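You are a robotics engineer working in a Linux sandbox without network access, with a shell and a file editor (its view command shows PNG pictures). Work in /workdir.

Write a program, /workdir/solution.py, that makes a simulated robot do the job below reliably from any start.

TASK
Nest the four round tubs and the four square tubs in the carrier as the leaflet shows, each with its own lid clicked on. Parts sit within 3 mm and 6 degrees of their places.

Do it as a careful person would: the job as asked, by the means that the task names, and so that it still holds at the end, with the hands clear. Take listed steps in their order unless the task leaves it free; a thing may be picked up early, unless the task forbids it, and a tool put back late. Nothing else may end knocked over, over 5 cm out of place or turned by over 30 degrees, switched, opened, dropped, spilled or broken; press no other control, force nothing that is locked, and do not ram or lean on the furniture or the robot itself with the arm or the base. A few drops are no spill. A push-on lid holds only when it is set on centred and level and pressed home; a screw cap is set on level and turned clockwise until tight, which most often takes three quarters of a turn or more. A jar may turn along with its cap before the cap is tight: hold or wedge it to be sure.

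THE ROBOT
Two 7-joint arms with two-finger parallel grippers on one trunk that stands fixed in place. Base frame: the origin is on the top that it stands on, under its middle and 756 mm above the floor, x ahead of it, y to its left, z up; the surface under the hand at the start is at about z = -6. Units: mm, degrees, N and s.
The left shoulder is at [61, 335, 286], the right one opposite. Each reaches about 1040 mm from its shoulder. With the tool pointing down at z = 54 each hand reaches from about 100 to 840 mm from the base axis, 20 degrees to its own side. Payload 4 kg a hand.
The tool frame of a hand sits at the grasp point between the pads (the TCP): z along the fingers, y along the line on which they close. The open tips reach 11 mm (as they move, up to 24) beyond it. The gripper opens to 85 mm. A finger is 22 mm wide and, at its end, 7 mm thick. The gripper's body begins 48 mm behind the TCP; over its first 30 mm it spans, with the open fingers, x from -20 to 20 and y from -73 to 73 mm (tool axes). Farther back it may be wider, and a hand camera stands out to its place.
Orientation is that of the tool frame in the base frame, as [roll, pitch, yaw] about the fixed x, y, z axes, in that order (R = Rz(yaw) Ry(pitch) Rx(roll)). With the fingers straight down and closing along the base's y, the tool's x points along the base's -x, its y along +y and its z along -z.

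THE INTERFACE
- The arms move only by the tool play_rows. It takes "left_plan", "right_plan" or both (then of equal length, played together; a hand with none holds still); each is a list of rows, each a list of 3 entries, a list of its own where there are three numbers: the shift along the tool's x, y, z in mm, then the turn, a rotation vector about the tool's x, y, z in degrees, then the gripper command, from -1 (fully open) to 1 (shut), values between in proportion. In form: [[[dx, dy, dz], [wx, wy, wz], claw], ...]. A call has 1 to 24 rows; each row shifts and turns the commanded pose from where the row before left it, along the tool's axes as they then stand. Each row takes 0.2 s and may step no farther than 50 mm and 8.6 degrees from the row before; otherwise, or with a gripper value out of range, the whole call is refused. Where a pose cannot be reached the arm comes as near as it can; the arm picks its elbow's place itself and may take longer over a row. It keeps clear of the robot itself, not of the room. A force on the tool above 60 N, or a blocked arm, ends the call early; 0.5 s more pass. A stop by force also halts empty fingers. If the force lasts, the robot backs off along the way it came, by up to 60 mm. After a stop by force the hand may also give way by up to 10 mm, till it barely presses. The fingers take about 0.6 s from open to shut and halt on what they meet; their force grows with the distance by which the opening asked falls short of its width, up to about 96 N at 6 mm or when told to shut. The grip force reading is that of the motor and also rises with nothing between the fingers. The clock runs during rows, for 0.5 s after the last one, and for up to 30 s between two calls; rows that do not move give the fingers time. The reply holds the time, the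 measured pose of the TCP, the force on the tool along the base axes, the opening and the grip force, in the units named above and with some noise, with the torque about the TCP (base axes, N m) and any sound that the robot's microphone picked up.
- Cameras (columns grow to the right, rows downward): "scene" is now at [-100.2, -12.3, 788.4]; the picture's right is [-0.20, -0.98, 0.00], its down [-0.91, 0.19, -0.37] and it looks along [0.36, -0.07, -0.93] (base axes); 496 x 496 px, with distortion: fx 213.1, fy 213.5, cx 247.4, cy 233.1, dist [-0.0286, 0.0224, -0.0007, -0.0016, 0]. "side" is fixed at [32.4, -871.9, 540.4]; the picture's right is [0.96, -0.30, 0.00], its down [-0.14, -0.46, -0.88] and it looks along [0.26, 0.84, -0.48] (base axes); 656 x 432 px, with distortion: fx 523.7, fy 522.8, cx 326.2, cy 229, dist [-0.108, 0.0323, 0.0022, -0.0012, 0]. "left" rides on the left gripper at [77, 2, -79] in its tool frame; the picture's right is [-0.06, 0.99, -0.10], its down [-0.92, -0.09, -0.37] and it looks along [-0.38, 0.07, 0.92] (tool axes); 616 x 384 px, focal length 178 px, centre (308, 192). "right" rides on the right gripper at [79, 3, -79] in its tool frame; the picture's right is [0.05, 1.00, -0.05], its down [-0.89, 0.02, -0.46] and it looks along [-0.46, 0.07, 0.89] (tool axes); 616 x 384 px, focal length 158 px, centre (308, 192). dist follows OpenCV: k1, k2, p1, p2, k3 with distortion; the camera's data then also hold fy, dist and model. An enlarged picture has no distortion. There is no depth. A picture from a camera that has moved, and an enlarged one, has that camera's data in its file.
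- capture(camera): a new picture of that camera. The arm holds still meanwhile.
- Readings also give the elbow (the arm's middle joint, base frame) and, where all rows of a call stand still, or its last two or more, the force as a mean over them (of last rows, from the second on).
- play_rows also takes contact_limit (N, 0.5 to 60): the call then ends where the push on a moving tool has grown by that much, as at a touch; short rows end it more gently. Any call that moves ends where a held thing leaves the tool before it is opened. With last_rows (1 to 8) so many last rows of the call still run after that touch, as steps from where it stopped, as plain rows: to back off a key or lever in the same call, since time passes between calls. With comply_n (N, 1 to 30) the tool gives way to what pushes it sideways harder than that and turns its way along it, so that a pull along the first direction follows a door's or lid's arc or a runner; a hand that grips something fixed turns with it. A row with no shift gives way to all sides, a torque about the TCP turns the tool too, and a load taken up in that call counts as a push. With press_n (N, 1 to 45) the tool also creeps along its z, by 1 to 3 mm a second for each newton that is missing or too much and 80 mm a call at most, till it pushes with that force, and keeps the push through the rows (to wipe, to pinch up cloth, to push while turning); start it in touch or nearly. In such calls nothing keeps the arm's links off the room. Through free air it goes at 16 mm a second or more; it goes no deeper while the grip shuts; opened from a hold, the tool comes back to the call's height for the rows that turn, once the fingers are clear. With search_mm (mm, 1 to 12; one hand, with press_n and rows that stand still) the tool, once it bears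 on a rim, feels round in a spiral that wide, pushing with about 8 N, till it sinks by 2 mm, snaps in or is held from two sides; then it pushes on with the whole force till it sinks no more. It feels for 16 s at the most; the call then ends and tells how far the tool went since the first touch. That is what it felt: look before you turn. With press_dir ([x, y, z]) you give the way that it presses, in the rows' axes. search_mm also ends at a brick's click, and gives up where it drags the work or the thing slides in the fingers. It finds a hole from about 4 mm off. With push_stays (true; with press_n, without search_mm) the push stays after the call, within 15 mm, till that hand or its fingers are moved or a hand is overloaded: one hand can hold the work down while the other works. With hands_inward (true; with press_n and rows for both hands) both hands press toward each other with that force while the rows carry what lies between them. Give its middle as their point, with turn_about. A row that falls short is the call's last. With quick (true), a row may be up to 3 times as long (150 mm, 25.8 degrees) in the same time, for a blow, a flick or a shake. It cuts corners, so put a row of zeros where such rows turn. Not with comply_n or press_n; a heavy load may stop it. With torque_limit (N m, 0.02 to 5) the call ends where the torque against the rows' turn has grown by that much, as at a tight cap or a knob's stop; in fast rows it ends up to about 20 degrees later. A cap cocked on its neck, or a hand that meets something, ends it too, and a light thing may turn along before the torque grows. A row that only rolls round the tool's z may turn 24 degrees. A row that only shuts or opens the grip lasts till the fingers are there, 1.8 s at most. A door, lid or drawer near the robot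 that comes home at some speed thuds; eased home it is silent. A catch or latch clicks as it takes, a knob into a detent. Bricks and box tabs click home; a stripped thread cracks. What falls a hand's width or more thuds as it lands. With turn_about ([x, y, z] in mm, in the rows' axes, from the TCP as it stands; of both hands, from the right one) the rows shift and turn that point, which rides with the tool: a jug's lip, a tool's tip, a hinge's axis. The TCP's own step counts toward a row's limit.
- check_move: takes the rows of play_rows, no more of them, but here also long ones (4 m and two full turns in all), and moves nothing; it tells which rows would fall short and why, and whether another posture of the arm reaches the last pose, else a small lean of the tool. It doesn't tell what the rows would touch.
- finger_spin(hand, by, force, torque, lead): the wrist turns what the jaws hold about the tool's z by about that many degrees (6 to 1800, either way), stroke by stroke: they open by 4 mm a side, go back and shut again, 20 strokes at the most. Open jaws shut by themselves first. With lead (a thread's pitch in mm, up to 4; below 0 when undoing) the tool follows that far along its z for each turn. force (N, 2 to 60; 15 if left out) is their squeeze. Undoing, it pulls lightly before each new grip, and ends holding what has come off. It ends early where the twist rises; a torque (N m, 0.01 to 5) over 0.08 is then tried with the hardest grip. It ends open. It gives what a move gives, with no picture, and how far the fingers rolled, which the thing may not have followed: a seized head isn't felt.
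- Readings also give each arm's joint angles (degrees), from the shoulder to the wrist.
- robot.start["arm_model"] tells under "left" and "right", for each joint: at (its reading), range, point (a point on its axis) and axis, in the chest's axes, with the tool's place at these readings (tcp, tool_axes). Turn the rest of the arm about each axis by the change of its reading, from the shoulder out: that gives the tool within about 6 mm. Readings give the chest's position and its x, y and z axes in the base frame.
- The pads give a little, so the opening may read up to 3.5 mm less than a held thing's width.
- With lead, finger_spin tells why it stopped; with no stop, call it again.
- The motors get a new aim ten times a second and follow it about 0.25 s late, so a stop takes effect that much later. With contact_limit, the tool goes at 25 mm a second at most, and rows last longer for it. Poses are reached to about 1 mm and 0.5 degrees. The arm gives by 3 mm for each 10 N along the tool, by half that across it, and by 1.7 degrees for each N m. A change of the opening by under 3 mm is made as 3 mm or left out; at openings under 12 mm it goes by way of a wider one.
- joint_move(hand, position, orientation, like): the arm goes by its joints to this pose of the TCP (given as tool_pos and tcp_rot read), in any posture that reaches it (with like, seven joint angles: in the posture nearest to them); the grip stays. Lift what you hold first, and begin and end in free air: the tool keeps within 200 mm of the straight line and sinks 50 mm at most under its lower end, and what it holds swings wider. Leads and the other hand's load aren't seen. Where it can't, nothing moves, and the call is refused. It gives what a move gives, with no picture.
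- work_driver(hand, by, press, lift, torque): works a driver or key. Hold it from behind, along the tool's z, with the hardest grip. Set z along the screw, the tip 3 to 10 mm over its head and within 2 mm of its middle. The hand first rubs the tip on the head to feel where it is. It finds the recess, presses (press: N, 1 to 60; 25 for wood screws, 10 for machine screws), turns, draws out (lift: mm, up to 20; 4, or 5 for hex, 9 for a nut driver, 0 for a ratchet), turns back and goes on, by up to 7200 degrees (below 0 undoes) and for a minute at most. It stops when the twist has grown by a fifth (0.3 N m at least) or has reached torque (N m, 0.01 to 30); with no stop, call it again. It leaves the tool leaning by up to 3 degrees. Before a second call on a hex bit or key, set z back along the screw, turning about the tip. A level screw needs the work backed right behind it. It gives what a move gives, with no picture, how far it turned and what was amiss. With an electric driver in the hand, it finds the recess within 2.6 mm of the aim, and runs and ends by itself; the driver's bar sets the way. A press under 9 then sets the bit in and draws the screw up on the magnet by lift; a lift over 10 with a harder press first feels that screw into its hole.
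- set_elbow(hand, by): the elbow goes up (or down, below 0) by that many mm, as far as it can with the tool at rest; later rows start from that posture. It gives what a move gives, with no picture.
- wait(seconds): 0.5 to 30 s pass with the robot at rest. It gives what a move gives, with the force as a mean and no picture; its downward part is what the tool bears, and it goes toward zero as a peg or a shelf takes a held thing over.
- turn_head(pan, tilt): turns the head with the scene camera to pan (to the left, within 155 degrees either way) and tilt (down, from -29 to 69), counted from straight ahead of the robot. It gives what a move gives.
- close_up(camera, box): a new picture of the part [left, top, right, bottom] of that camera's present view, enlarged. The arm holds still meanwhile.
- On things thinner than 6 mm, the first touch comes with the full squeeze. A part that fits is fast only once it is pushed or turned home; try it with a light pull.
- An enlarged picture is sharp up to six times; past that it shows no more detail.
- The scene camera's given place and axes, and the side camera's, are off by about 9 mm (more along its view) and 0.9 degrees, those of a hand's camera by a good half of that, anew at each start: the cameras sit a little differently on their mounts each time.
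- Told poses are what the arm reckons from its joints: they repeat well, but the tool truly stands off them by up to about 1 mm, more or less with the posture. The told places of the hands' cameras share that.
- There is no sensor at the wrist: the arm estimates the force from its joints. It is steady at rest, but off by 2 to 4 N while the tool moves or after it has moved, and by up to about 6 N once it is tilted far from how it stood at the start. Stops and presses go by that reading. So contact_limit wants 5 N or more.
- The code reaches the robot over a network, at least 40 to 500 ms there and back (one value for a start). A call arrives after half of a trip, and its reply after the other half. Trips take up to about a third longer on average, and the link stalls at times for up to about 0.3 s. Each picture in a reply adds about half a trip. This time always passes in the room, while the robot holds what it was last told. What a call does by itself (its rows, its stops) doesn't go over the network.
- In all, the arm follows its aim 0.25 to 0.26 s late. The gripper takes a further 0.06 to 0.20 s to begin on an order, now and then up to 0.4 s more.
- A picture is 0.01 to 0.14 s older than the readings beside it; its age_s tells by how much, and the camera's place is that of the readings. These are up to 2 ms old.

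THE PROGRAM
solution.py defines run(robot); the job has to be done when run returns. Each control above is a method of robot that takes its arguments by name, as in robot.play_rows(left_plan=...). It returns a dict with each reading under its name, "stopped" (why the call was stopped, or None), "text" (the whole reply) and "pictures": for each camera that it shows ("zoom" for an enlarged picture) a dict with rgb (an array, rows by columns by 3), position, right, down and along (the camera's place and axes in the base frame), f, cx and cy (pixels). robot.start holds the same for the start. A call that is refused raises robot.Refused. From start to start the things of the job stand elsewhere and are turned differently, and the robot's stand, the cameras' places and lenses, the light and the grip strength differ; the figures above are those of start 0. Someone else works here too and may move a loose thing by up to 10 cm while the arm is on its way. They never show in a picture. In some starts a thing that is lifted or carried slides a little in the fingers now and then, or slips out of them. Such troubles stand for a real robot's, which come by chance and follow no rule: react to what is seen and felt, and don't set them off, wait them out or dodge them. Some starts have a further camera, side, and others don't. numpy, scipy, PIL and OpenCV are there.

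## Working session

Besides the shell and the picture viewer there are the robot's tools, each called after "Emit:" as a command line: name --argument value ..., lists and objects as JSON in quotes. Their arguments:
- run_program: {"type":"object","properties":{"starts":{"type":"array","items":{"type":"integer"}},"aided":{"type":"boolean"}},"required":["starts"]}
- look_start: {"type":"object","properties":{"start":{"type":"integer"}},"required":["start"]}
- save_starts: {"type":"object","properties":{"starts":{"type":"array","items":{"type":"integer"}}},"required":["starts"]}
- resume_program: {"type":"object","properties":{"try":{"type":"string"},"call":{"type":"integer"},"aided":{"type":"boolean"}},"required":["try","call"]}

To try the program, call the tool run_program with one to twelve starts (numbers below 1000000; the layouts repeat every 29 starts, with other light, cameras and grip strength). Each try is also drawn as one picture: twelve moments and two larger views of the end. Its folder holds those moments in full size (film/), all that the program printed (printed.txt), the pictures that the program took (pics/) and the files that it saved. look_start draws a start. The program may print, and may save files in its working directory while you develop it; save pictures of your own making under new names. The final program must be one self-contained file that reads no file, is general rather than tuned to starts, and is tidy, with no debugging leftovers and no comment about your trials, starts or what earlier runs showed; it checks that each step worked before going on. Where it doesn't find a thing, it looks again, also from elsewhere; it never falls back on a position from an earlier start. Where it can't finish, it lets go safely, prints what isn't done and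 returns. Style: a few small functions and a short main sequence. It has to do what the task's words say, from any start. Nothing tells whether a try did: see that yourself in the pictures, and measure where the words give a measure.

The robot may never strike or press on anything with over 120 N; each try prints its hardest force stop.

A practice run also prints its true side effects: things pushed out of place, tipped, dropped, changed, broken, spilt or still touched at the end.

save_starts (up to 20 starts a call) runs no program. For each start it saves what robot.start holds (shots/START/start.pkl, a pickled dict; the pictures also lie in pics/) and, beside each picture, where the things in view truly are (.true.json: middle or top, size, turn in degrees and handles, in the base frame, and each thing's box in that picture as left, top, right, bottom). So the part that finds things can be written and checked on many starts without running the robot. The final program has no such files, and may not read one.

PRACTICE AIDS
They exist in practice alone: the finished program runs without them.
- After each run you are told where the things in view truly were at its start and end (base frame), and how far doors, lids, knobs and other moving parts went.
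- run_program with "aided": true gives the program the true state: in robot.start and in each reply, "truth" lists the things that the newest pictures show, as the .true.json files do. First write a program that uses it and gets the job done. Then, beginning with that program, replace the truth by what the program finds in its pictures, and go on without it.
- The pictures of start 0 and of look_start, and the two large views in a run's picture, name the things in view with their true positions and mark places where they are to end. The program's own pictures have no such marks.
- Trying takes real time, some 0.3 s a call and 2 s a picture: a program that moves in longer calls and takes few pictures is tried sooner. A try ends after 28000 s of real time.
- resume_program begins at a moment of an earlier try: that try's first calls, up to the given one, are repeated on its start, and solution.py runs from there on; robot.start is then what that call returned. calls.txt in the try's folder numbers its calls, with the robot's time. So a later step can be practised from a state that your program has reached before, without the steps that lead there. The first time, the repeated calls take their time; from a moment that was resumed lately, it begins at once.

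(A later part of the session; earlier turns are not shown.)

View /workdir/view/a.png

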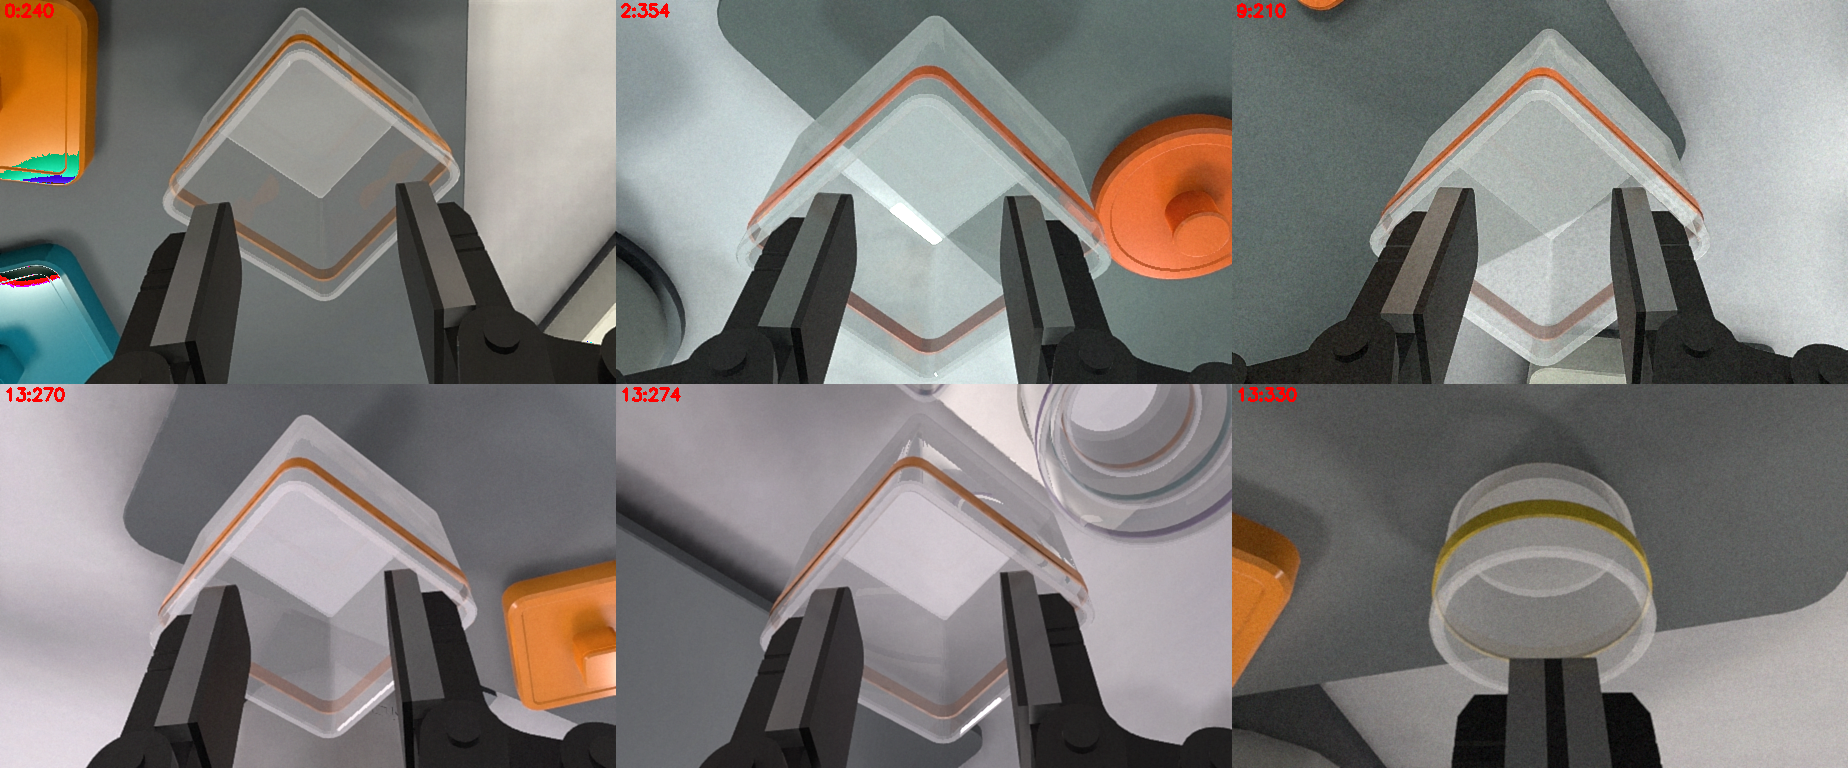

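```bash
cd /workdir && wc -l sol/* dev/* && cat sol/a_base.py sol/a_parts.py
```

```text
   84 sol/a_base.py
  137 sol/a_parts.py
  227 sol/b_vision.py
  188 sol/c_arm.py
  143 sol/d_plan.py
  399 sol/e_job.py
    5 dev/build.sh
   16 dev/cal.py
   29 dev/common.py
   46 dev/geo.py
   62 dev/hook.py
   60 dev/lib0.py
   46 dev/load.py
    8 dev/log.py
    5 dev/mos.py
   28 dev/offline.py
   10 dev/pics.py
    9 dev/rep.py
 1502 total
"""Nest two sets of four tubs in their carrier and click their lids on, in the leaflet's order.

Tubs are held from the inside, since no finger fits between two nested walls; lids are held by
their knobs. Every place comes from fitting the parts' outlines to the hand cameras' pictures.
Units are mm, degrees and N. Poses are 4 x 4 matrices in the robot's base frame.
"""
import itertools
import re
from typing import NamedTuple, Optional

import cv2
import numpy as np
from scipy.ndimage import gaussian_filter1d
from scipy.optimize import least_squares
from scipy.spatial.transform import Rotation

UP = np.array([0.0, 0.0, 1.0])


class Trouble(Exception):
    """A step did not work out."""


# ---------------------------------------------------------------- poses

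def shift(x, y, z):
    pose = np.eye(4)
    pose[:3, 3] = x, y, z
    return pose


def turn(x=0.0, y=0.0, z=0.0):
    """The pose of a rotation vector."""
    pose = np.eye(4)
    pose[:3, :3] = cv2.Rodrigues(np.radians([x, y, z]))[0]
    return pose


def turn_of(pose):
    return Rotation.from_matrix(pose[:3, :3]).as_rotvec(degrees=True)


def inverse(pose):
    return np.linalg.inv(pose)


def apply(pose, points):
    return np.asarray(points) @ pose[:3, :3].T + pose[:3, 3]


def upright(x, y, z, yaw):
    return shift(x, y, z) @ turn(z=yaw)


def at_height(pose, z):
    return shift(0, 0, z - pose[2, 3]) @ pose


def yaw_of(pose):
    return np.degrees(np.arctan2(pose[1, 0], pose[0, 0]))


def tilt_of(pose):
    return np.degrees(np.arccos(np.clip(pose[2, 2], -1, 1)))


def apart(a, b):
    """The level distance between two poses."""
    return np.linalg.norm(a[:2, 3] - b[:2, 3])


def wrap(angle, period=360.0):
    return (angle + period / 2) % period - period / 2


def unit(vector):
    return vector / (np.linalg.norm(vector, axis=-1, keepdims=True) + 1e-12)


def tool_pose(point, heading, lean=0.0, beyond=0.0):
    """Fingers down, camera toward `heading`, leaning about the jaws' line, with `point` that far beyond the TCP."""
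    return upright(*point, heading) @ turn(x=180) @ turn(y=lean) @ shift(0, 0, -beyond)


# ---------------------------------------------------------------- the things of the job

SIZES = ("large", "medium", "small", "tiny")
HUES = (266, 178, 23, 45)
FINGER_THICK, FINGER_BACK, FINGER_LINK = 13.5, 13.0, 26.0  # the last two are widths
LINK_PROFILE = (22.8, 29.8, 37.8, 45.0), (42.8, 45.2, 56.0, 64.0)  # how far the links stand out, at what height


def outline(half_x, half_y, corner, count):
    """Points evenly spread round a rounded rectangle or circle, and their outward normals."""
    angles = np.concatenate([np.radians(90 * k + np.linspace(0, 90, 24)) for k in range(4)] + [[0]])
    normals = np.stack([np.cos(angles), np.sin(angles), 0 * angles], 1)
    quadrants = np.repeat([[1, 1, 0], [-1, 1, 0], [-1, -1, 0], [1, -1, 0], [1, 1, 0]], [24, 24, 24, 24, 1], 0)
    points = quadrants * [half_x - corner, half_y - corner, 0] + corner * normals
    length = np.append(0, np.cumsum(np.linalg.norm(np.diff(points, axis=0), axis=1)))
    stops = (np.arange(count) + 0.5) / count * length[-1]
    points, normals = (np.stack([np.interp(stops, length, v) for v in a.T], 1) for a in (points, normals))
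    return points, unit(normals)


def silhouette(top, normals, eye, drop):
    """The outline of a wall that hangs from `top`: its foot where it faces the eye, else its top."""
    return top - UP * drop * (np.sum((eye - top) * normals, axis=1, keepdims=True) > 0)


class Contour(NamedTuple):
    """A line on a thing: a narrow stripe, or an edge where brightness or colour ends along `normals`."""
    points: np.ndarray
    normals: np.ndarray
    hue: Optional[float] = None
    stripe: bool = False


class Thing:
    """Measures are nominal and go with `scale`. The origin is the middle of the foot."""
    scale = 1.0
    pose = hue = None

    @property
    def top(self):
        return apply(self.pose, self.height * self.scale * UP)

    def contours_from(self, view, pose, count):
        eye = apply(inverse(pose), view.pose[:3, 3]) / self.scale
        return self.contours(eye, count)


class Carrier(Thing):
    name, period, radius, height = "carrier", 360, 125.0, 24.0
    covered = 0  # -1 or 1 while a tub hides the end at -x or +x

    def contours(self, eye, count):
        points, normals = outline(114, 57, 7.5, count)
        shown = points[:, 0] * self.covered < 10
        found = [Contour(points[shown] + self.height * UP, normals[shown])]
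        for middle, corner in ((-57, 42.55), (57, 6.1)):
            if middle * self.covered <= 0:
                points, normals = outline(42.55, 42.55, corner, count // 2)
                found.append(Contour(silhouette(points + [middle, 0, 23.4], -normals, eye, 14.7), -normals))
        return found

    def well(self, square):
        return self.pose @ shift(*self.scale * np.array([57 if square else -57, 0, 4.8]))


class Part(Thing):
    """`rise` is its place's height over the well's floor, `bite` how far below its top the finger tips go."""
    diagonal = False

    def __init__(self, level, square, kind, half):
        self.level, self.square, self.half, self.hue = level, square, half, HUES[level]
        self.name = f"{SIZES[level]} {'square' if square else 'round'} {kind}"
        self.period, self.radius = (90, 1.33 * half) if square else (0, half)

    def ring(self, half, corner, count):
        return outline(half, half, corner if self.square else half, count)

    def headings(self, pose):
        """The hand's headings in which the fingers fit."""
        return yaw_of(pose) + 45 * self.diagonal + np.arange(0, 360, self.period or 15)

    def turned_like(self, pose, like):
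        """Of the poses that the part's symmetry makes the same, the one nearest to `like` in its turn."""
        gap = yaw_of(like) - yaw_of(pose)
        return pose @ turn(z=gap - (wrap(gap, 90) if self.square else 0))

    def grip(self, pose, heading, lean=0.0):
        """Where the tool is when it holds the part."""
        bite = self.bite_at(lean)
        middle = apply(pose, (self.height * self.scale - 4) * UP)
        return tool_pose(middle, heading, lean, tip_beyond(self.holding) + 4 - bite)


class Tub(Part):
    def __init__(self, level, square):
        super().__init__(level, square, "tub", 44.0 - 8 * level)
        self.height, self.rise = 84.5 - 19.5 * level, 3.0 * level
        self.diagonal = square and level >= 2

    def contours(self, eye, count):
        rim, normals = self.ring(self.half - 1, 4.4, count)
        return [Contour(rim + self.height * UP, normals, None, True),
                Contour(rim + 0.9 * normals + (self.height - 8.9) * UP, normals, self.hue, True)]

    def room(self, width, diagonal):
        """How far from the axis something that wide can go before it meets the wall."""
        inner = (self.half - 2.5) * self.scale
        if self.square:
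            return inner * np.sqrt(2) - width / 2 if diagonal else inner
        return np.sqrt(inner ** 2 - width ** 2 / 4)

    def bite_at(self, lean):
        return max(14 - 2 * self.level, 10) + 0.1 * abs(lean)

    @property
    def holding(self):
        return 2 * (self.room(FINGER_BACK, self.diagonal) - FINGER_THICK) + 4

    @property
    def loose(self):
        return max(self.holding - 12, 0.0)


class Lid(Part):
    height, holding, loose = 21.7, 10.0, 24.0

    def __init__(self, tub):
        super().__init__(tub.level, tub.square, "lid", tub.half + 2.55)
        self.tub, self.rise = tub, tub.rise + tub.height - 6.7

    def contours(self, eye, count):
        points, normals = self.ring(self.half, 7.9, count)
        return [Contour(silhouette(points + 9.35 * UP, normals, eye, 9.35), normals, self.hue)]

    def bite_at(self, lean):
        return min(8.0, 10.5 * self.scale - 0.19 * abs(lean))
```

```bash
cd /workdir && cat sol/b_vision.py sol/c_arm.py
```

```text
# ---------------------------------------------------------------- pictures

def offset(values):
    """The pose of three shifts and a rotation vector."""
    return shift(*values[:3]) @ turn(*values[3:6])


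class View:
    """A picture with its camera."""

    def __init__(self, picture, error=(0, 0, 0, 0, 0, 0)):
        self.rgb = picture["rgb"]
        self.focal, self.centre = picture["f"], np.array([picture["cx"], picture["cy"]])
        self.size = np.array(self.rgb.shape[1::-1])
        self.told = shift(*picture["position"])
        self.told[:3, :3] = np.transpose([picture["right"], picture["down"], picture["along"]])
        self.pose = self.told @ offset(error)
        self.channels = {}

    def depth(self, points):
        return np.maximum((points - self.pose[:3, 3]) @ self.pose[:3, 2], 1.0)

    def project(self, points):
        across = (points - self.pose[:3, 3]) @ self.pose[:3, :2]
        return self.centre + self.focal * across / self.depth(points)[..., None]

    def box(self, centre, radius):
        """The part of the picture, in the picture's proportions, that shows a level disc."""
        angles = np.radians(np.arange(0, 360, 15))
        ring = np.stack([np.cos(angles), np.sin(angles), 0 * angles], 1)
        pixels = np.clip(self.project(centre + radius * ring), 0, self.size)
        low, high = pixels.min(0), pixels.max(0)
        half = self.size / 2 * max(1 / 6, *((high - low) / self.size))
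        middle = np.clip((low + high) / 2, half, self.size - half)
        return [int(round(v)) for v in (*(middle - half), *(middle + half))]

    def channel(self, hue):
        """Brightness against the surroundings (no hue), or the amount of a hue once the colour cast is taken out."""
        if hue not in self.channels:
            rgb = cv2.GaussianBlur(self.rgb.astype(np.float32), (0, 0), 0.7)
            grey = rgb.mean(2)
            if hue is None:
                image = grey / (cv2.blur(cv2.blur(grey, (41, 41)), (41, 41)) + 10)
            else:
                lit = rgb[grey >= np.percentile(grey, 40)][::7] + 1
                rgb = rgb / np.median(lit / lit.mean(1, keepdims=True), axis=0) / np.median(lit)
                angles = np.radians(np.array([0, 120, 240]) - hue)
                image = np.maximum(rgb @ np.cos(angles) - 0.7 * abs(rgb @ np.sin(angles)), -0.05)
            self.channels[hue] = image.astype(np.float32)
        return self.channels[hue]

    def sample(self, hue, points, blur):
        """A channel at a grid of points, blurred by so many mm; NaN outside the picture."""
        sigma = blur * self.focal / np.median(self.depth(points))
        image = cv2.GaussianBlur(self.channel(hue), (0, 0), min(sigma, 8))
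        pixels = (self.project(points) - 0.5).astype(np.float32)
        return cv2.remap(image, pixels, None, cv2.INTER_LINEAR, borderValue=np.nan)


def evidence(contour, contrast):
    """Contrast squashed to -1..1, so that a long faint line outweighs a short strong one."""
    usual = (0.03 if contour.stripe else 0.15) if contour.hue is None else (0.02 if contour.stripe else 0.08)
    contrast = np.nan_to_num(contrast)
    return np.maximum(contrast / (abs(contrast) + usual), 0 if contour.stripe else -0.3)


def contrast_maps(view, contour, grid, cell):
    """For 24 directions, how much each cell of a level grid looks like the contour."""
    image = view.sample(contour.hue, grid, max(0.5, 0.5 * cell))
    pixel = np.median(view.depth(grid)) / view.focal
    gap = max(2.2, 1.6 * cell, 2 * pixel) / cell
    beside = [cv2.warpAffine(image, np.array([[1, 0, -gap * np.cos(a)], [0, 1, -gap * np.sin(a)]]),
                             image.shape[::-1], borderValue=np.nan) for a in np.radians(np.arange(0, 360, 15))]
    if contour.stripe:
        return 2 * [evidence(contour, image - np.maximum(beside[k], beside[k - 12])) for k in range(12)]
    return [evidence(contour, beside[k - 12] - beside[k]) for k in range(24)]


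def colour_fit(view, thing, places):
    """From 0.5 to 1, how well the colour about each place suits a lid, which is coloured, or a tub, which is clear."""
    if thing.hue is None:
        return 1.0
    colour = view.sample(thing.hue, places + (thing.height - 12) * UP, 0.3 * thing.half)
    coloured = np.clip(np.nan_to_num(colour) / 0.08 - 0.7, 0, 1)
    return 0.5 + 0.5 * (coloured if isinstance(thing, Lid) else 1 - coloured)


def search(view, thing, guess, radius, cell, swing=180.0):
    """The best upright pose at the guess's height, within `radius` and `swing` of it, and its score."""
    step = np.degrees(2.2 * cell / thing.radius)
    steps = int(min(swing, thing.period / 2) / step + 0.5)
    yaws = yaw_of(guess) + step * np.arange(-steps, steps + 1)
    inner, border = int(radius / cell), int(1.05 * thing.radius * thing.scale / cell) + 4
    ticks = cell * np.arange(-inner - border, inner + border + 1)
    grid = np.stack(np.meshgrid(ticks, ticks, [0.0]), -1)[:, :, 0] + guess[:3, 3]
    size = 2 * inner + 1
    scores, votes = np.zeros((len(yaws), size, size), np.float32), 0
    for contour in thing.contours_from(view, guess, 48):
        maps = contrast_maps(view, contour, grid + contour.points[:, 2].mean() * thing.scale * UP, cell)
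        votes += len(contour.points)
        for score, yaw in zip(scores, yaws):
            cells = np.rint(apply(turn(z=yaw), contour.points) * thing.scale / cell).astype(int) + border
            ways = np.rint((np.degrees(np.arctan2(contour.normals[:, 1], contour.normals[:, 0])) + yaw) / 15)
            for (column, row, _), way in zip(cells, ways.astype(int) % 24):
                score += maps[way][row:row + size, column:column + size]
    grid = grid[border:-border, border:-border]
    scores *= colour_fit(view, thing, grid) / votes
    best, row, column = np.unravel_index(scores.argmax(), scores.shape)
    return upright(*grid[row, column], yaws[best]), scores.max()


def best_of(finds):
    return max(finds, key=lambda found: found[1])


def search_any_size(view, thing, guess, *limits):
    """Like `search`, for a thing whose apparent size is in doubt: it is tried nearer and farther."""
    sight = view.pose[:3, 3] - guess[:3, 3]
    shares = np.arange(-0.15, 0.16, 0.03)
    return best_of(search(view, thing, shift(*sight * share) @ guess, *limits) for share in shares)


class Sighting:
    """Where one view shows a thing's contours, looked for within `reach` of where a pose puts them."""

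    def __init__(self, view, thing, pose, reach):
        self.view, self.thing = view, thing
        found = [self.trace(contour, pose, reach) for contour in thing.contours_from(view, pose, 120)]
        self.points, self.pixels, self.across, self.weights = (np.concatenate(a) for a in zip(*found))

    def trace(self, contour, pose, reach):
        view, points = self.view, apply(pose, contour.points * self.thing.scale)
        pixels = view.project(points)
        outward, along = (view.project(points + v @ pose[:3, :3].T) - pixels
                          for v in (contour.normals, np.cross(UP, contour.normals)))
        across = unit(along[:, ::-1] * [1, -1])
        across *= np.sign(np.sum(across * outward, axis=1, keepdims=True))
        per_mm = (view.focal / view.depth(points))[:, None]
        offsets = np.arange(-reach - 3, reach + 3.01, 0.1)
        lines = pixels[:, None] + (across * per_mm)[:, None] * offsets[:, None]
        profile = np.mean([cv2.remap(view.channel(contour.hue), (lines + t * along[:, None] - 0.5).astype(np.float32),
                                     None, cv2.INTER_LINEAR, borderValue=np.nan) for t in (-1, -0.5, 0, 0.5, 1)], 0)
        if contour.stripe:
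            contrast = -200 * gaussian_filter1d(profile, 10, order=2, truncate=5, mode="nearest")
        else:
            sigma = max(4.0, 1.5 * reach, 10 / per_mm.mean())
            contrast = -3.5 * sigma * gaussian_filter1d(profile, sigma, order=1, mode="nearest")
        contrast = np.nan_to_num(contrast[:, 30:-30])
        peaks = (contrast > np.roll(contrast, 1, 1)) & (contrast >= np.roll(contrast, -1, 1))
        peaks[:, [0, -1]] = False
        strength = np.maximum(evidence(contour, contrast), 0) * peaks
        best = (strength * (1 - 0.5 * (offsets[30:-30] / reach) ** 2)).argmax(1)
        rows = np.arange(len(best))
        return contour.points, lines[rows, best + 30], across / per_mm, strength[rows, best]

    def gaps(self, pose):
        pixels = self.view.project(apply(pose, self.points * self.thing.scale))
        return np.sum((pixels - self.pixels) * self.across, axis=1)

    def misfit(self, pose, tolerance):
        """Residuals for least squares, in which far-off points count little."""
        gaps = self.gaps(pose) / tolerance
        return self.weights * np.sign(gaps) * np.sqrt(np.log1p(gaps ** 2))

    def support(self, pose):
        return np.mean(self.weights * (abs(self.gaps(pose)) < 0.6))


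# Doubts about a guessed pose: three shifts and three turns.
AT_ITS_HEIGHT = (20, 20, 0.01, 0.01, 0.01, 20)
NEAR_ITS_HEIGHT = (20, 20, 0.8, 0.01, 0.01, 20)
AT_ANY_HEIGHT = (20, 20, 20, 0.01, 0.01, 20)
ANY_WAY = (20, 20, 20, 5, 5, 20)


def refine(view, thing, guess, doubt, reaches=(2.0, 1.2)):
    """The pose near the guess that fits the contours best, and its support from 0 to 1."""
    values = np.zeros(6)
    doubt = np.array(doubt, float) * [1, 1, 1, 1, 1, 1 if thing.period else 0]

    def misfit(trial):
        return np.append(sighting.misfit(guess @ offset(trial * doubt), reach / 4), trial)

    for reach in reaches:
        sighting = Sighting(view, thing, guess @ offset(values * doubt), reach)
        values = least_squares(misfit, values, method="lm", max_nfev=150, ftol=1e-4).x
    pose = guess @ offset(values * doubt)
    return pose, sighting.support(pose)


def find(view, thing, guess, radius, doubt=AT_ITS_HEIGHT, swing=180.0):
    """The thing's pose within `radius` of the guess, and its support."""
    cell = np.clip(radius / 20, 0.7, 1.5)
    return refine(view, thing, search(view, thing, guess, radius, cell, swing)[0], doubt)


def find_loose(view, part, guess, radius, doubt):
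    """Like `find`, for a part that stands alone and must not be taken for its tub or lid."""
    pose, support = find(view, part, guess, radius, doubt)
    return pose, support * colour_fit(view, part, pose[None, None, :3, 3]).item()


def calibrate(views, carrier, leeway):
    """From views of the carrier, how a hand camera sits off its told place. Also corrects the carrier's pose and scale."""
    guess, scale, values = carrier.pose, carrier.scale, np.zeros(13)
    doubt = np.concatenate([[6, 6, 10, 0.6, 0.6, 0.6], leeway])

    def adopt(trial):
        trial = trial * doubt
        for view in views:
            view.pose = view.told @ offset(trial)
        carrier.pose, carrier.scale = guess @ offset(trial[6:]), scale + trial[12]

    def misfit(trial):
        adopt(trial)
        return np.concatenate([s.misfit(carrier.pose, tolerance) for s in sightings] + [trial])

    starts = [refine(view, carrier, search_any_size(view, carrier, guess, 50, 3.0, 8)[0], ANY_WAY, (5, 2))[0]
              for view in views]
    for tolerance in (3.0, 0.6, 0.3):
        sightings = [Sighting(view, carrier, start, 1.5) for view, start in zip(views, starts)]
        values = least_squares(misfit, values, method="lm", max_nfev=400, ftol=1e-5).x
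        adopt(values)
        starts = [carrier.pose] * len(views)
    return (values * doubt)[:6], np.mean([s.support(carrier.pose) for s in sightings])


# ---------------------------------------------------------------- arms

CAMERA_OUT = 78.0  # from the tool's axis to the hand camera
TOUCH = 6.0


def tip_beyond(opening):
    """How far the finger tips reach beyond the TCP: they swing on links of 57.5 mm."""
    return np.sqrt(57.5 ** 2 - (opening / 2 - 5.5) ** 2) - 33.0


class Arm:
    def __init__(self, robot, name):
        self.robot, self.name = robot, name
        model = robot.start["arm_model"][name]
        joints = np.array(model["point"])
        self.shoulder = np.append(joints[0, :2], joints[1, 2]) + robot.start["chest position"]
        self.posts = [np.array(each["point"][0][:2]) for each in robot.start["arm_model"].values()] + [np.zeros(2)]
        self.upper_arm = np.linalg.norm(joints[3] - joints[1])
        self.forearm = np.linalg.norm(joints[5] - joints[3])
        self.hand = np.linalg.norm(model["tcp"] - joints[5])
        self.clicks = 0
        self.held = None  # the pose, in the tool's frame, of the part in the fingers
        self.read(robot.start)
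        self.opening = min(self.width, 85.0)
        picture = robot.capture(camera=name)["pictures"][name]
        self.lens = View(picture)
        self.told_mount = inverse(self.pose) @ self.lens.told
        self.camera_error = np.zeros(6)

    def read(self, reply):
        self.pose = shift(*reply[self.name + "_tool_pos"])
        self.pose[:3, :3] = Rotation.from_euler("xyz", reply[self.name + "_tcp_rot"], degrees=True).as_matrix()
        self.width = reply[self.name + "_gripper_width"]
        self.elbow = np.array(reply[self.name + "_elbow"])

    # what the arm can reach

    def wrist(self, pose):
        return pose[:3, 3] - self.hand * pose[:3, 2] - self.shoulder

    def forearm_in_tool(self, pose):
        """The forearm's direction in the tool's axes, with the elbow up."""
        wrist = self.wrist(pose)
        span = np.linalg.norm(wrist)
        along = np.clip((span ** 2 + self.forearm ** 2 - self.upper_arm ** 2) / (2 * span * self.forearm), -1, 1)
        upward = unit(UP - wrist * wrist[2] / span ** 2)
        return (along * wrist / span - np.sqrt(1 - along ** 2) * upward) @ pose[:3, :3]

    def twist(self, pose):
        forearm = self.forearm_in_tool(pose)
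        return np.degrees(np.arctan2(forearm[1], forearm[0]))

    def reaches(self, pose, spare=0.0):
        span = np.linalg.norm(self.wrist(pose))
        bend = np.degrees(np.arccos(self.forearm_in_tool(pose)[2]))
        return (248 + spare < span < 729 - spare and 8 < bend < 114
                and abs(self.twist(pose)) < 165 - 3 * spare)

    def bearing(self, point):
        return np.degrees(np.arctan2(point[1] - self.shoulder[1], point[0] - self.shoulder[0]))

    def rest(self, bearing):
        """A pose high up and close to the arm's own column."""
        return tool_pose(apply(upright(*self.shoulder[:2], 0, bearing), [260, 0, 330]), bearing)

    def within_reach(self, pose):
        """The pose, shifted level as far as the arm's length and the robot's own posts demand."""
        for post, (out, least) in itertools.product(self.posts, ((0, 135), (CAMERA_OUT, 105))):
            away = apply(pose, [out, 0, 0])[:2] - post
            pose = shift(*unit(away) * max(least - np.linalg.norm(away), 0), 0) @ pose
        wrist = self.wrist(pose)
        radius = np.linalg.norm(wrist[:2])
        least = np.sqrt(max(250 ** 2 - wrist[2] ** 2, 200 ** 2))
        most = np.sqrt(728 ** 2 - wrist[2] ** 2)
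        return shift(*wrist[:2] * (np.clip(radius, least, most) / radius - 1), 0) @ pose

    # moving

    def play(self, steps, **options):
        """Plays steps (poses, each in the frame of the one before) and gives the last reply."""
        claw = float(np.clip(1 - self.opening / 42.5, -1, 1))
        rows = [[step[:3, 3].tolist(), turn_of(step).tolist(), claw] for step in steps]
        for first in range(0, len(rows), 24):
            reply = self.robot.play_rows(**{self.name + "_plan": rows[first:first + 24]}, **options)
            self.read(reply)
            self.clicks += bool(re.search("heard:.*(snap|click)", reply["text"]))
            if reply["stopped"]:
                break
        return reply

    def follow(self, path, **options):
        path = [self.pose] + list(path)
        return self.play([inverse(a) @ b for a, b in zip(path, path[1:])], **options)

    def line(self, goal, step=40.0, **options):
        rotation = turn_of(inverse(self.pose) @ goal)
        way = goal[:3, 3] - self.pose[:3, 3]
        count = int(max(np.linalg.norm(way) / step, np.linalg.norm(rotation) / 8)) + 1
        shares = np.arange(1, count + 1) / count
        return self.follow([shift(*way * t) @ self.pose @ turn(*rotation * t) for t in shares], **options)

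    def miss(self, goal):
        """How far the tool is from a pose; a degree counts as a millimetre."""
        error = inverse(self.pose) @ goal
        return max(np.linalg.norm(error[:3, 3]), np.linalg.norm(turn_of(error)))

    def settle(self, goal, within=0.5):
        for _ in range(4):
            if self.miss(goal) > within:
                self.line(goal)
        if self.miss(goal) > within + 1.5:
            raise Trouble(f"the {self.name} hand does not get to its place")

    def lower(self, goal, step=5.0):
        """Goes down to a pose, but stops at a touch. Gives the height that is left."""
        stopped = self.line(goal, step, contact_limit=TOUCH)["stopped"]
        return self.pose[2, 3] - goal[2, 3] if stopped else 0.0

    def lower_freely(self, goal):
        """Goes down to a pose that ought to be free. A single stop may be noise in the force reading."""
        if self.lower(goal) > 1.5 and self.lower(goal) > 1.5:
            raise Trouble(f"something is in the {self.name} hand's way")
        self.settle(goal)

    def lift(self, height, step=10.0):
        self.line(shift(0, 0, height) @ self.pose, step)

    def route(self, goal, swing, count):
        """Poses on the way to a goal, with the tool swinging that far about the vertical."""
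        way = goal[:3, 3] - self.pose[:3, 3]
        start = shift(*-self.pose[:3, 3]) @ self.pose
        lean = turn_of(inverse(turn(z=swing) @ start) @ goal)
        path = []
        for t in np.arange(1, count + 1) / count:
            t -= 0.06 * np.sin(2 * np.pi * t)
            place = self.pose[:3, 3] + way * t
            outward = (place - self.shoulder) * [1, 1, 0]
            place = place + unit(outward) * max(0.0, 200 - np.linalg.norm(outward)) * np.sin(np.pi * t)
            path.append(self.within_reach(upright(*place, swing * t) @ start @ turn(*lean * t)))
        return path

    def swing_to(self, goal):
        """Of the two ways round to the goal's heading, the one that keeps the wrist off its stop."""
        forearm = (self.wrist(self.pose) + self.shoulder - self.elbow) @ self.pose[:3, :3]
        now = np.degrees(np.arctan2(forearm[1], forearm[0]))
        short = wrap(yaw_of(goal) - yaw_of(self.pose))

        def strain(swing):
            twists = [now] + [self.twist(pose) for pose in self.route(goal, swing, 12)]
            return abs(np.unwrap(twists, period=360)[-1])
        return min((short, short - 360, short + 360), key=strain)

    def travel(self, goal, floor):
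        """Goes to a pose through free air, crossing with the TCP no lower than `floor`."""
        if self.pose[2, 3] < floor - 3:
            self.line(self.within_reach(at_height(self.pose, floor)))
        over = at_height(goal, max(floor, goal[2, 3]))
        swing = self.swing_to(over)
        for count in range(1, 200):
            path = self.route(over, swing, count)
            steps = [inverse(a) @ b for a, b in zip([self.pose] + path, path)]
            if all(np.linalg.norm(s[:3, 3]) < 45 and np.linalg.norm(turn_of(s)) < 8.4 for s in steps):
                break
        stopped = self.play(steps)["stopped"]
        if stopped:
            raise Trouble(f"the {self.name} hand was {stopped}")
        self.settle(goal, within=4.0)

    def jaws(self, opening):
        self.opening = max(opening, 0.0)
        return self.play([np.eye(4)])

    # looking

    @property
    def mount(self):
        return self.told_mount @ offset(self.camera_error)

    def look(self, centre=None, radius=0.0):
        """A picture of the hand camera, enlarged to a ball about `centre` if one is given."""
        if centre is None:
            return View(self.robot.capture(camera=self.name)["pictures"][self.name], self.camera_error)
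        self.lens.pose = self.pose @ self.mount
        reply = self.robot.close_up(camera=self.name, box=self.lens.box(centre, radius))
        return View(reply["pictures"]["zoom"], self.camera_error)
```

```bash
cd /workdir && cat sol/d_plan.py
```

```text
# ---------------------------------------------------------------- planning

HAND = np.array([[0, -32, -30, 18], [0, 32, -30, 18], [0, -48, -60, 25], [0, 48, -60, 25],
                 [0, 0, -130, 50], [0, 0, -230, 55], [88, 0, -79, 30]])  # balls: x, y, z, radius
COMPASS = outline(1, 1, 1, 16)[1]
LEANS = (0, 6, -6, 12, -12, 18, -18, 25, -25, 32, -32)
HOVER = 50.0  # the hand takes a last look from this far above its grip
RELAY = 15.0  # the cost of setting a part down on the way
ELBOW_ROOM = 260.0


class Move(NamedTuple):
    """One way to carry a part: to its nest, or to a spot from which the other arm gets it there."""
    cost: float
    arm: Arm
    lean: float
    take_heading: float
    put_heading: float
    spot: Optional[np.ndarray]


class Bench:
    """The arms, the things of the job, and the room between them."""

    def __init__(self, robot):
        self.arms = [Arm(robot, name) for name in ("left", "right")]
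        self.busy = self.arms[0]
        self.carrier = Carrier()
        self.tubs = [Tub(level, square) for level in range(4) for square in (False, True)]
        self.parts = self.tubs + [Lid(tub) for tub in reversed(self.tubs)]
        self.nested = []
        self.spots = []
        self.table, self.tray = -5.0, None
        self.extents = np.full(len(COMPASS), np.inf)

    def standing(self):
        """The parts that stand in the open, as far as they are found."""
        return [part for part in self.parts if part.pose is not None and (part.level == 0 or part not in self.nested)]

    def mark_work_area(self):
        """Where the parts stand there is room to set them down; beyond the outermost, other things may stand."""
        self.spots = [at_height(part.pose, self.tray) for part in self.parts]
        self.extents = np.max([COMPASS @ part.top + part.radius for part in self.standing()], axis=0)

    def place_of(self, part):
        """Where a part belongs: a large tub in its well, the other tubs in its middle, a lid on its tub."""
        outer = self.tubs[part.square]
        if part is outer:
            return self.carrier.well(part.square)
        below = part.tub if isinstance(part, Lid) and part not in self.nested else outer
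        return below.pose @ shift(0, 0, (part.rise - below.rise) * part.scale)

    def cruise(self, load=None):
        """The TCP's height at which the fingers and their load pass over everything of the job."""
        return self.table + 112 * self.carrier.scale + 40 + (load.height * load.scale - 8 if load else 0)

    def awkwardness(self, arm, pose, near=None):
        """The cost of a pose of the hand; infinite if out of reach or in collision. Things at `near` are left out."""
        if not arm.reaches(pose):
            return np.inf
        balls, radii = apply(pose, HAND[:, :3]), HAND[:, 3]
        pillars = np.array([[*post, np.inf, 55] for post in arm.posts]
                           + [[*part.top, part.radius * part.scale] for part in self.standing()
                              if near is None or apart(part.pose, near) > 20])
        sideways = np.linalg.norm(balls[:, None, :2] - pillars[:, :2], axis=2) - pillars[:, 3]
        gaps = np.hypot(np.maximum(sideways, 0), np.maximum(balls[:, 2:] - pillars[:, 2], 0)).min(1) - radii
        if gaps.min() < 2:
            return np.inf
        outside = (balls @ COMPASS.T - self.extents).max(1) + radii
        exposure = np.maximum(np.minimum(2 * outside, 250) - (balls[:, 2] - radii - self.table), 0).max()
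        return max(30 - gaps.min(), 0) / 5 + exposure / 15 + (arm.twist(pose) / 120) ** 4

    def vantage(self, arm, point, height, headings, back=CAMERA_OUT, lean=0.0):
        """The best of the poses that have the camera above a point, and its cost."""
        options = []
        for heading in headings:
            wanted = tool_pose([*point[:2], height], heading) @ shift(-back, 0, 0) @ turn(y=lean)
            pose = arm.within_reach(wanted)
            options.append((pose, self.awkwardness(arm, pose) + apart(pose, wanted) / 15))
        return min(options, key=lambda option: option[1])

    def best_heading(self, arm, part, pose, lean, in_nest=False):
        """The cost and the heading of the easiest way to hold a part at a pose."""
        def cost(heading):
            grip = part.grip(pose, heading, lean)
            above = shift(0, 0, 100 - part.rise if in_nest else HOVER) @ grip
            if not (arm.reaches(grip, spare=4) and arm.reaches(above, spare=2)):
                return np.inf
            total = self.awkwardness(arm, grip, pose)
            if in_nest:
                total += self.vantage(arm, pose[:3, 3], self.cruise(part), [heading], lean=lean)[1]
            return total
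        return min((cost(heading), heading) for heading in part.headings(pose))

    def free_spots(self, part):
        """The places from which parts were taken and which have room for this one."""
        others = [other for other in self.standing() if other is not part]
        return [spot for spot in self.spots
                if all(apart(spot, other.pose) > (part.radius + other.radius) * part.scale + 4 for other in others)]

    def moves(self, part, start, spots):
        """All moves of a part from `start` to one of the spots; the spot None is its nest."""
        for arm, lean in itertools.product(self.arms, LEANS):
            taking, take_heading = self.best_heading(arm, part, start, lean)
            for spot in spots:
                if taking < np.inf and (spot is not None or lean == 0 or part is self.tubs[part.square]):
                    end = self.place_of(part) if spot is None else spot
                    putting, put_heading = self.best_heading(arm, part, end, lean, spot is None)
                    cost = taking + putting + abs(lean) * (1.5 if spot is None else 0.5) + apart(start, end) / 200
                    yield Move(cost, arm, lean, take_heading, put_heading, spot)

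    def plan(self, part):
        """The next move on the part's cheapest way to its nest, or None."""
        options = list(self.moves(part, part.pose, [None]))
        if all(move.cost > RELAY for move in options):
            for spot in sorted(self.free_spots(part), key=lambda spot: abs(spot[1, 3]))[:5]:
                onward = min((move.cost for move in self.moves(part, spot, [None])), default=np.inf)
                options += [move._replace(cost=move.cost + RELAY + onward)
                            for move in self.moves(part, part.pose, [spot])]
        return min((move for move in options if move.cost < np.inf), key=lambda move: move.cost, default=None)

    def make_room(self, arm, poses):
        """Swings the other arm outward until it is clear of this arm at these poses and between them."""
        idle = self.arms[arm is self.arms[0]]
        reach = np.concatenate([np.linspace(a[:2, 3], b[:2, 3], 6) for a, b in zip([arm.pose] + poses, poses)])
        swept = np.linspace(arm.shoulder[:2], reach, 8).reshape(-1, 2)

        def gap(pose):
            hand = np.linspace(idle.shoulder[:2], apply(pose, [CAMERA_OUT, 0, 0])[:2], 6)[3:]
            return np.linalg.norm(np.vstack([hand, pose[:2, 3]])[:, None] - swept, axis=2).min()

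        if gap(idle.pose) < ELBOW_ROOM:
            rests = [idle.rest(np.sign(idle.shoulder[1]) * bearing) for bearing in range(0, 91, 15)]
            rest = max(rests, key=lambda pose: min(gap(pose), ELBOW_ROOM + 20))
            if idle.miss(rest) > 10:
                idle.travel(rest, self.cruise())

    def go(self, arm, goal, load=None):
        self.busy = arm
        self.make_room(arm, [goal])
        arm.travel(goal, self.cruise(load))
```

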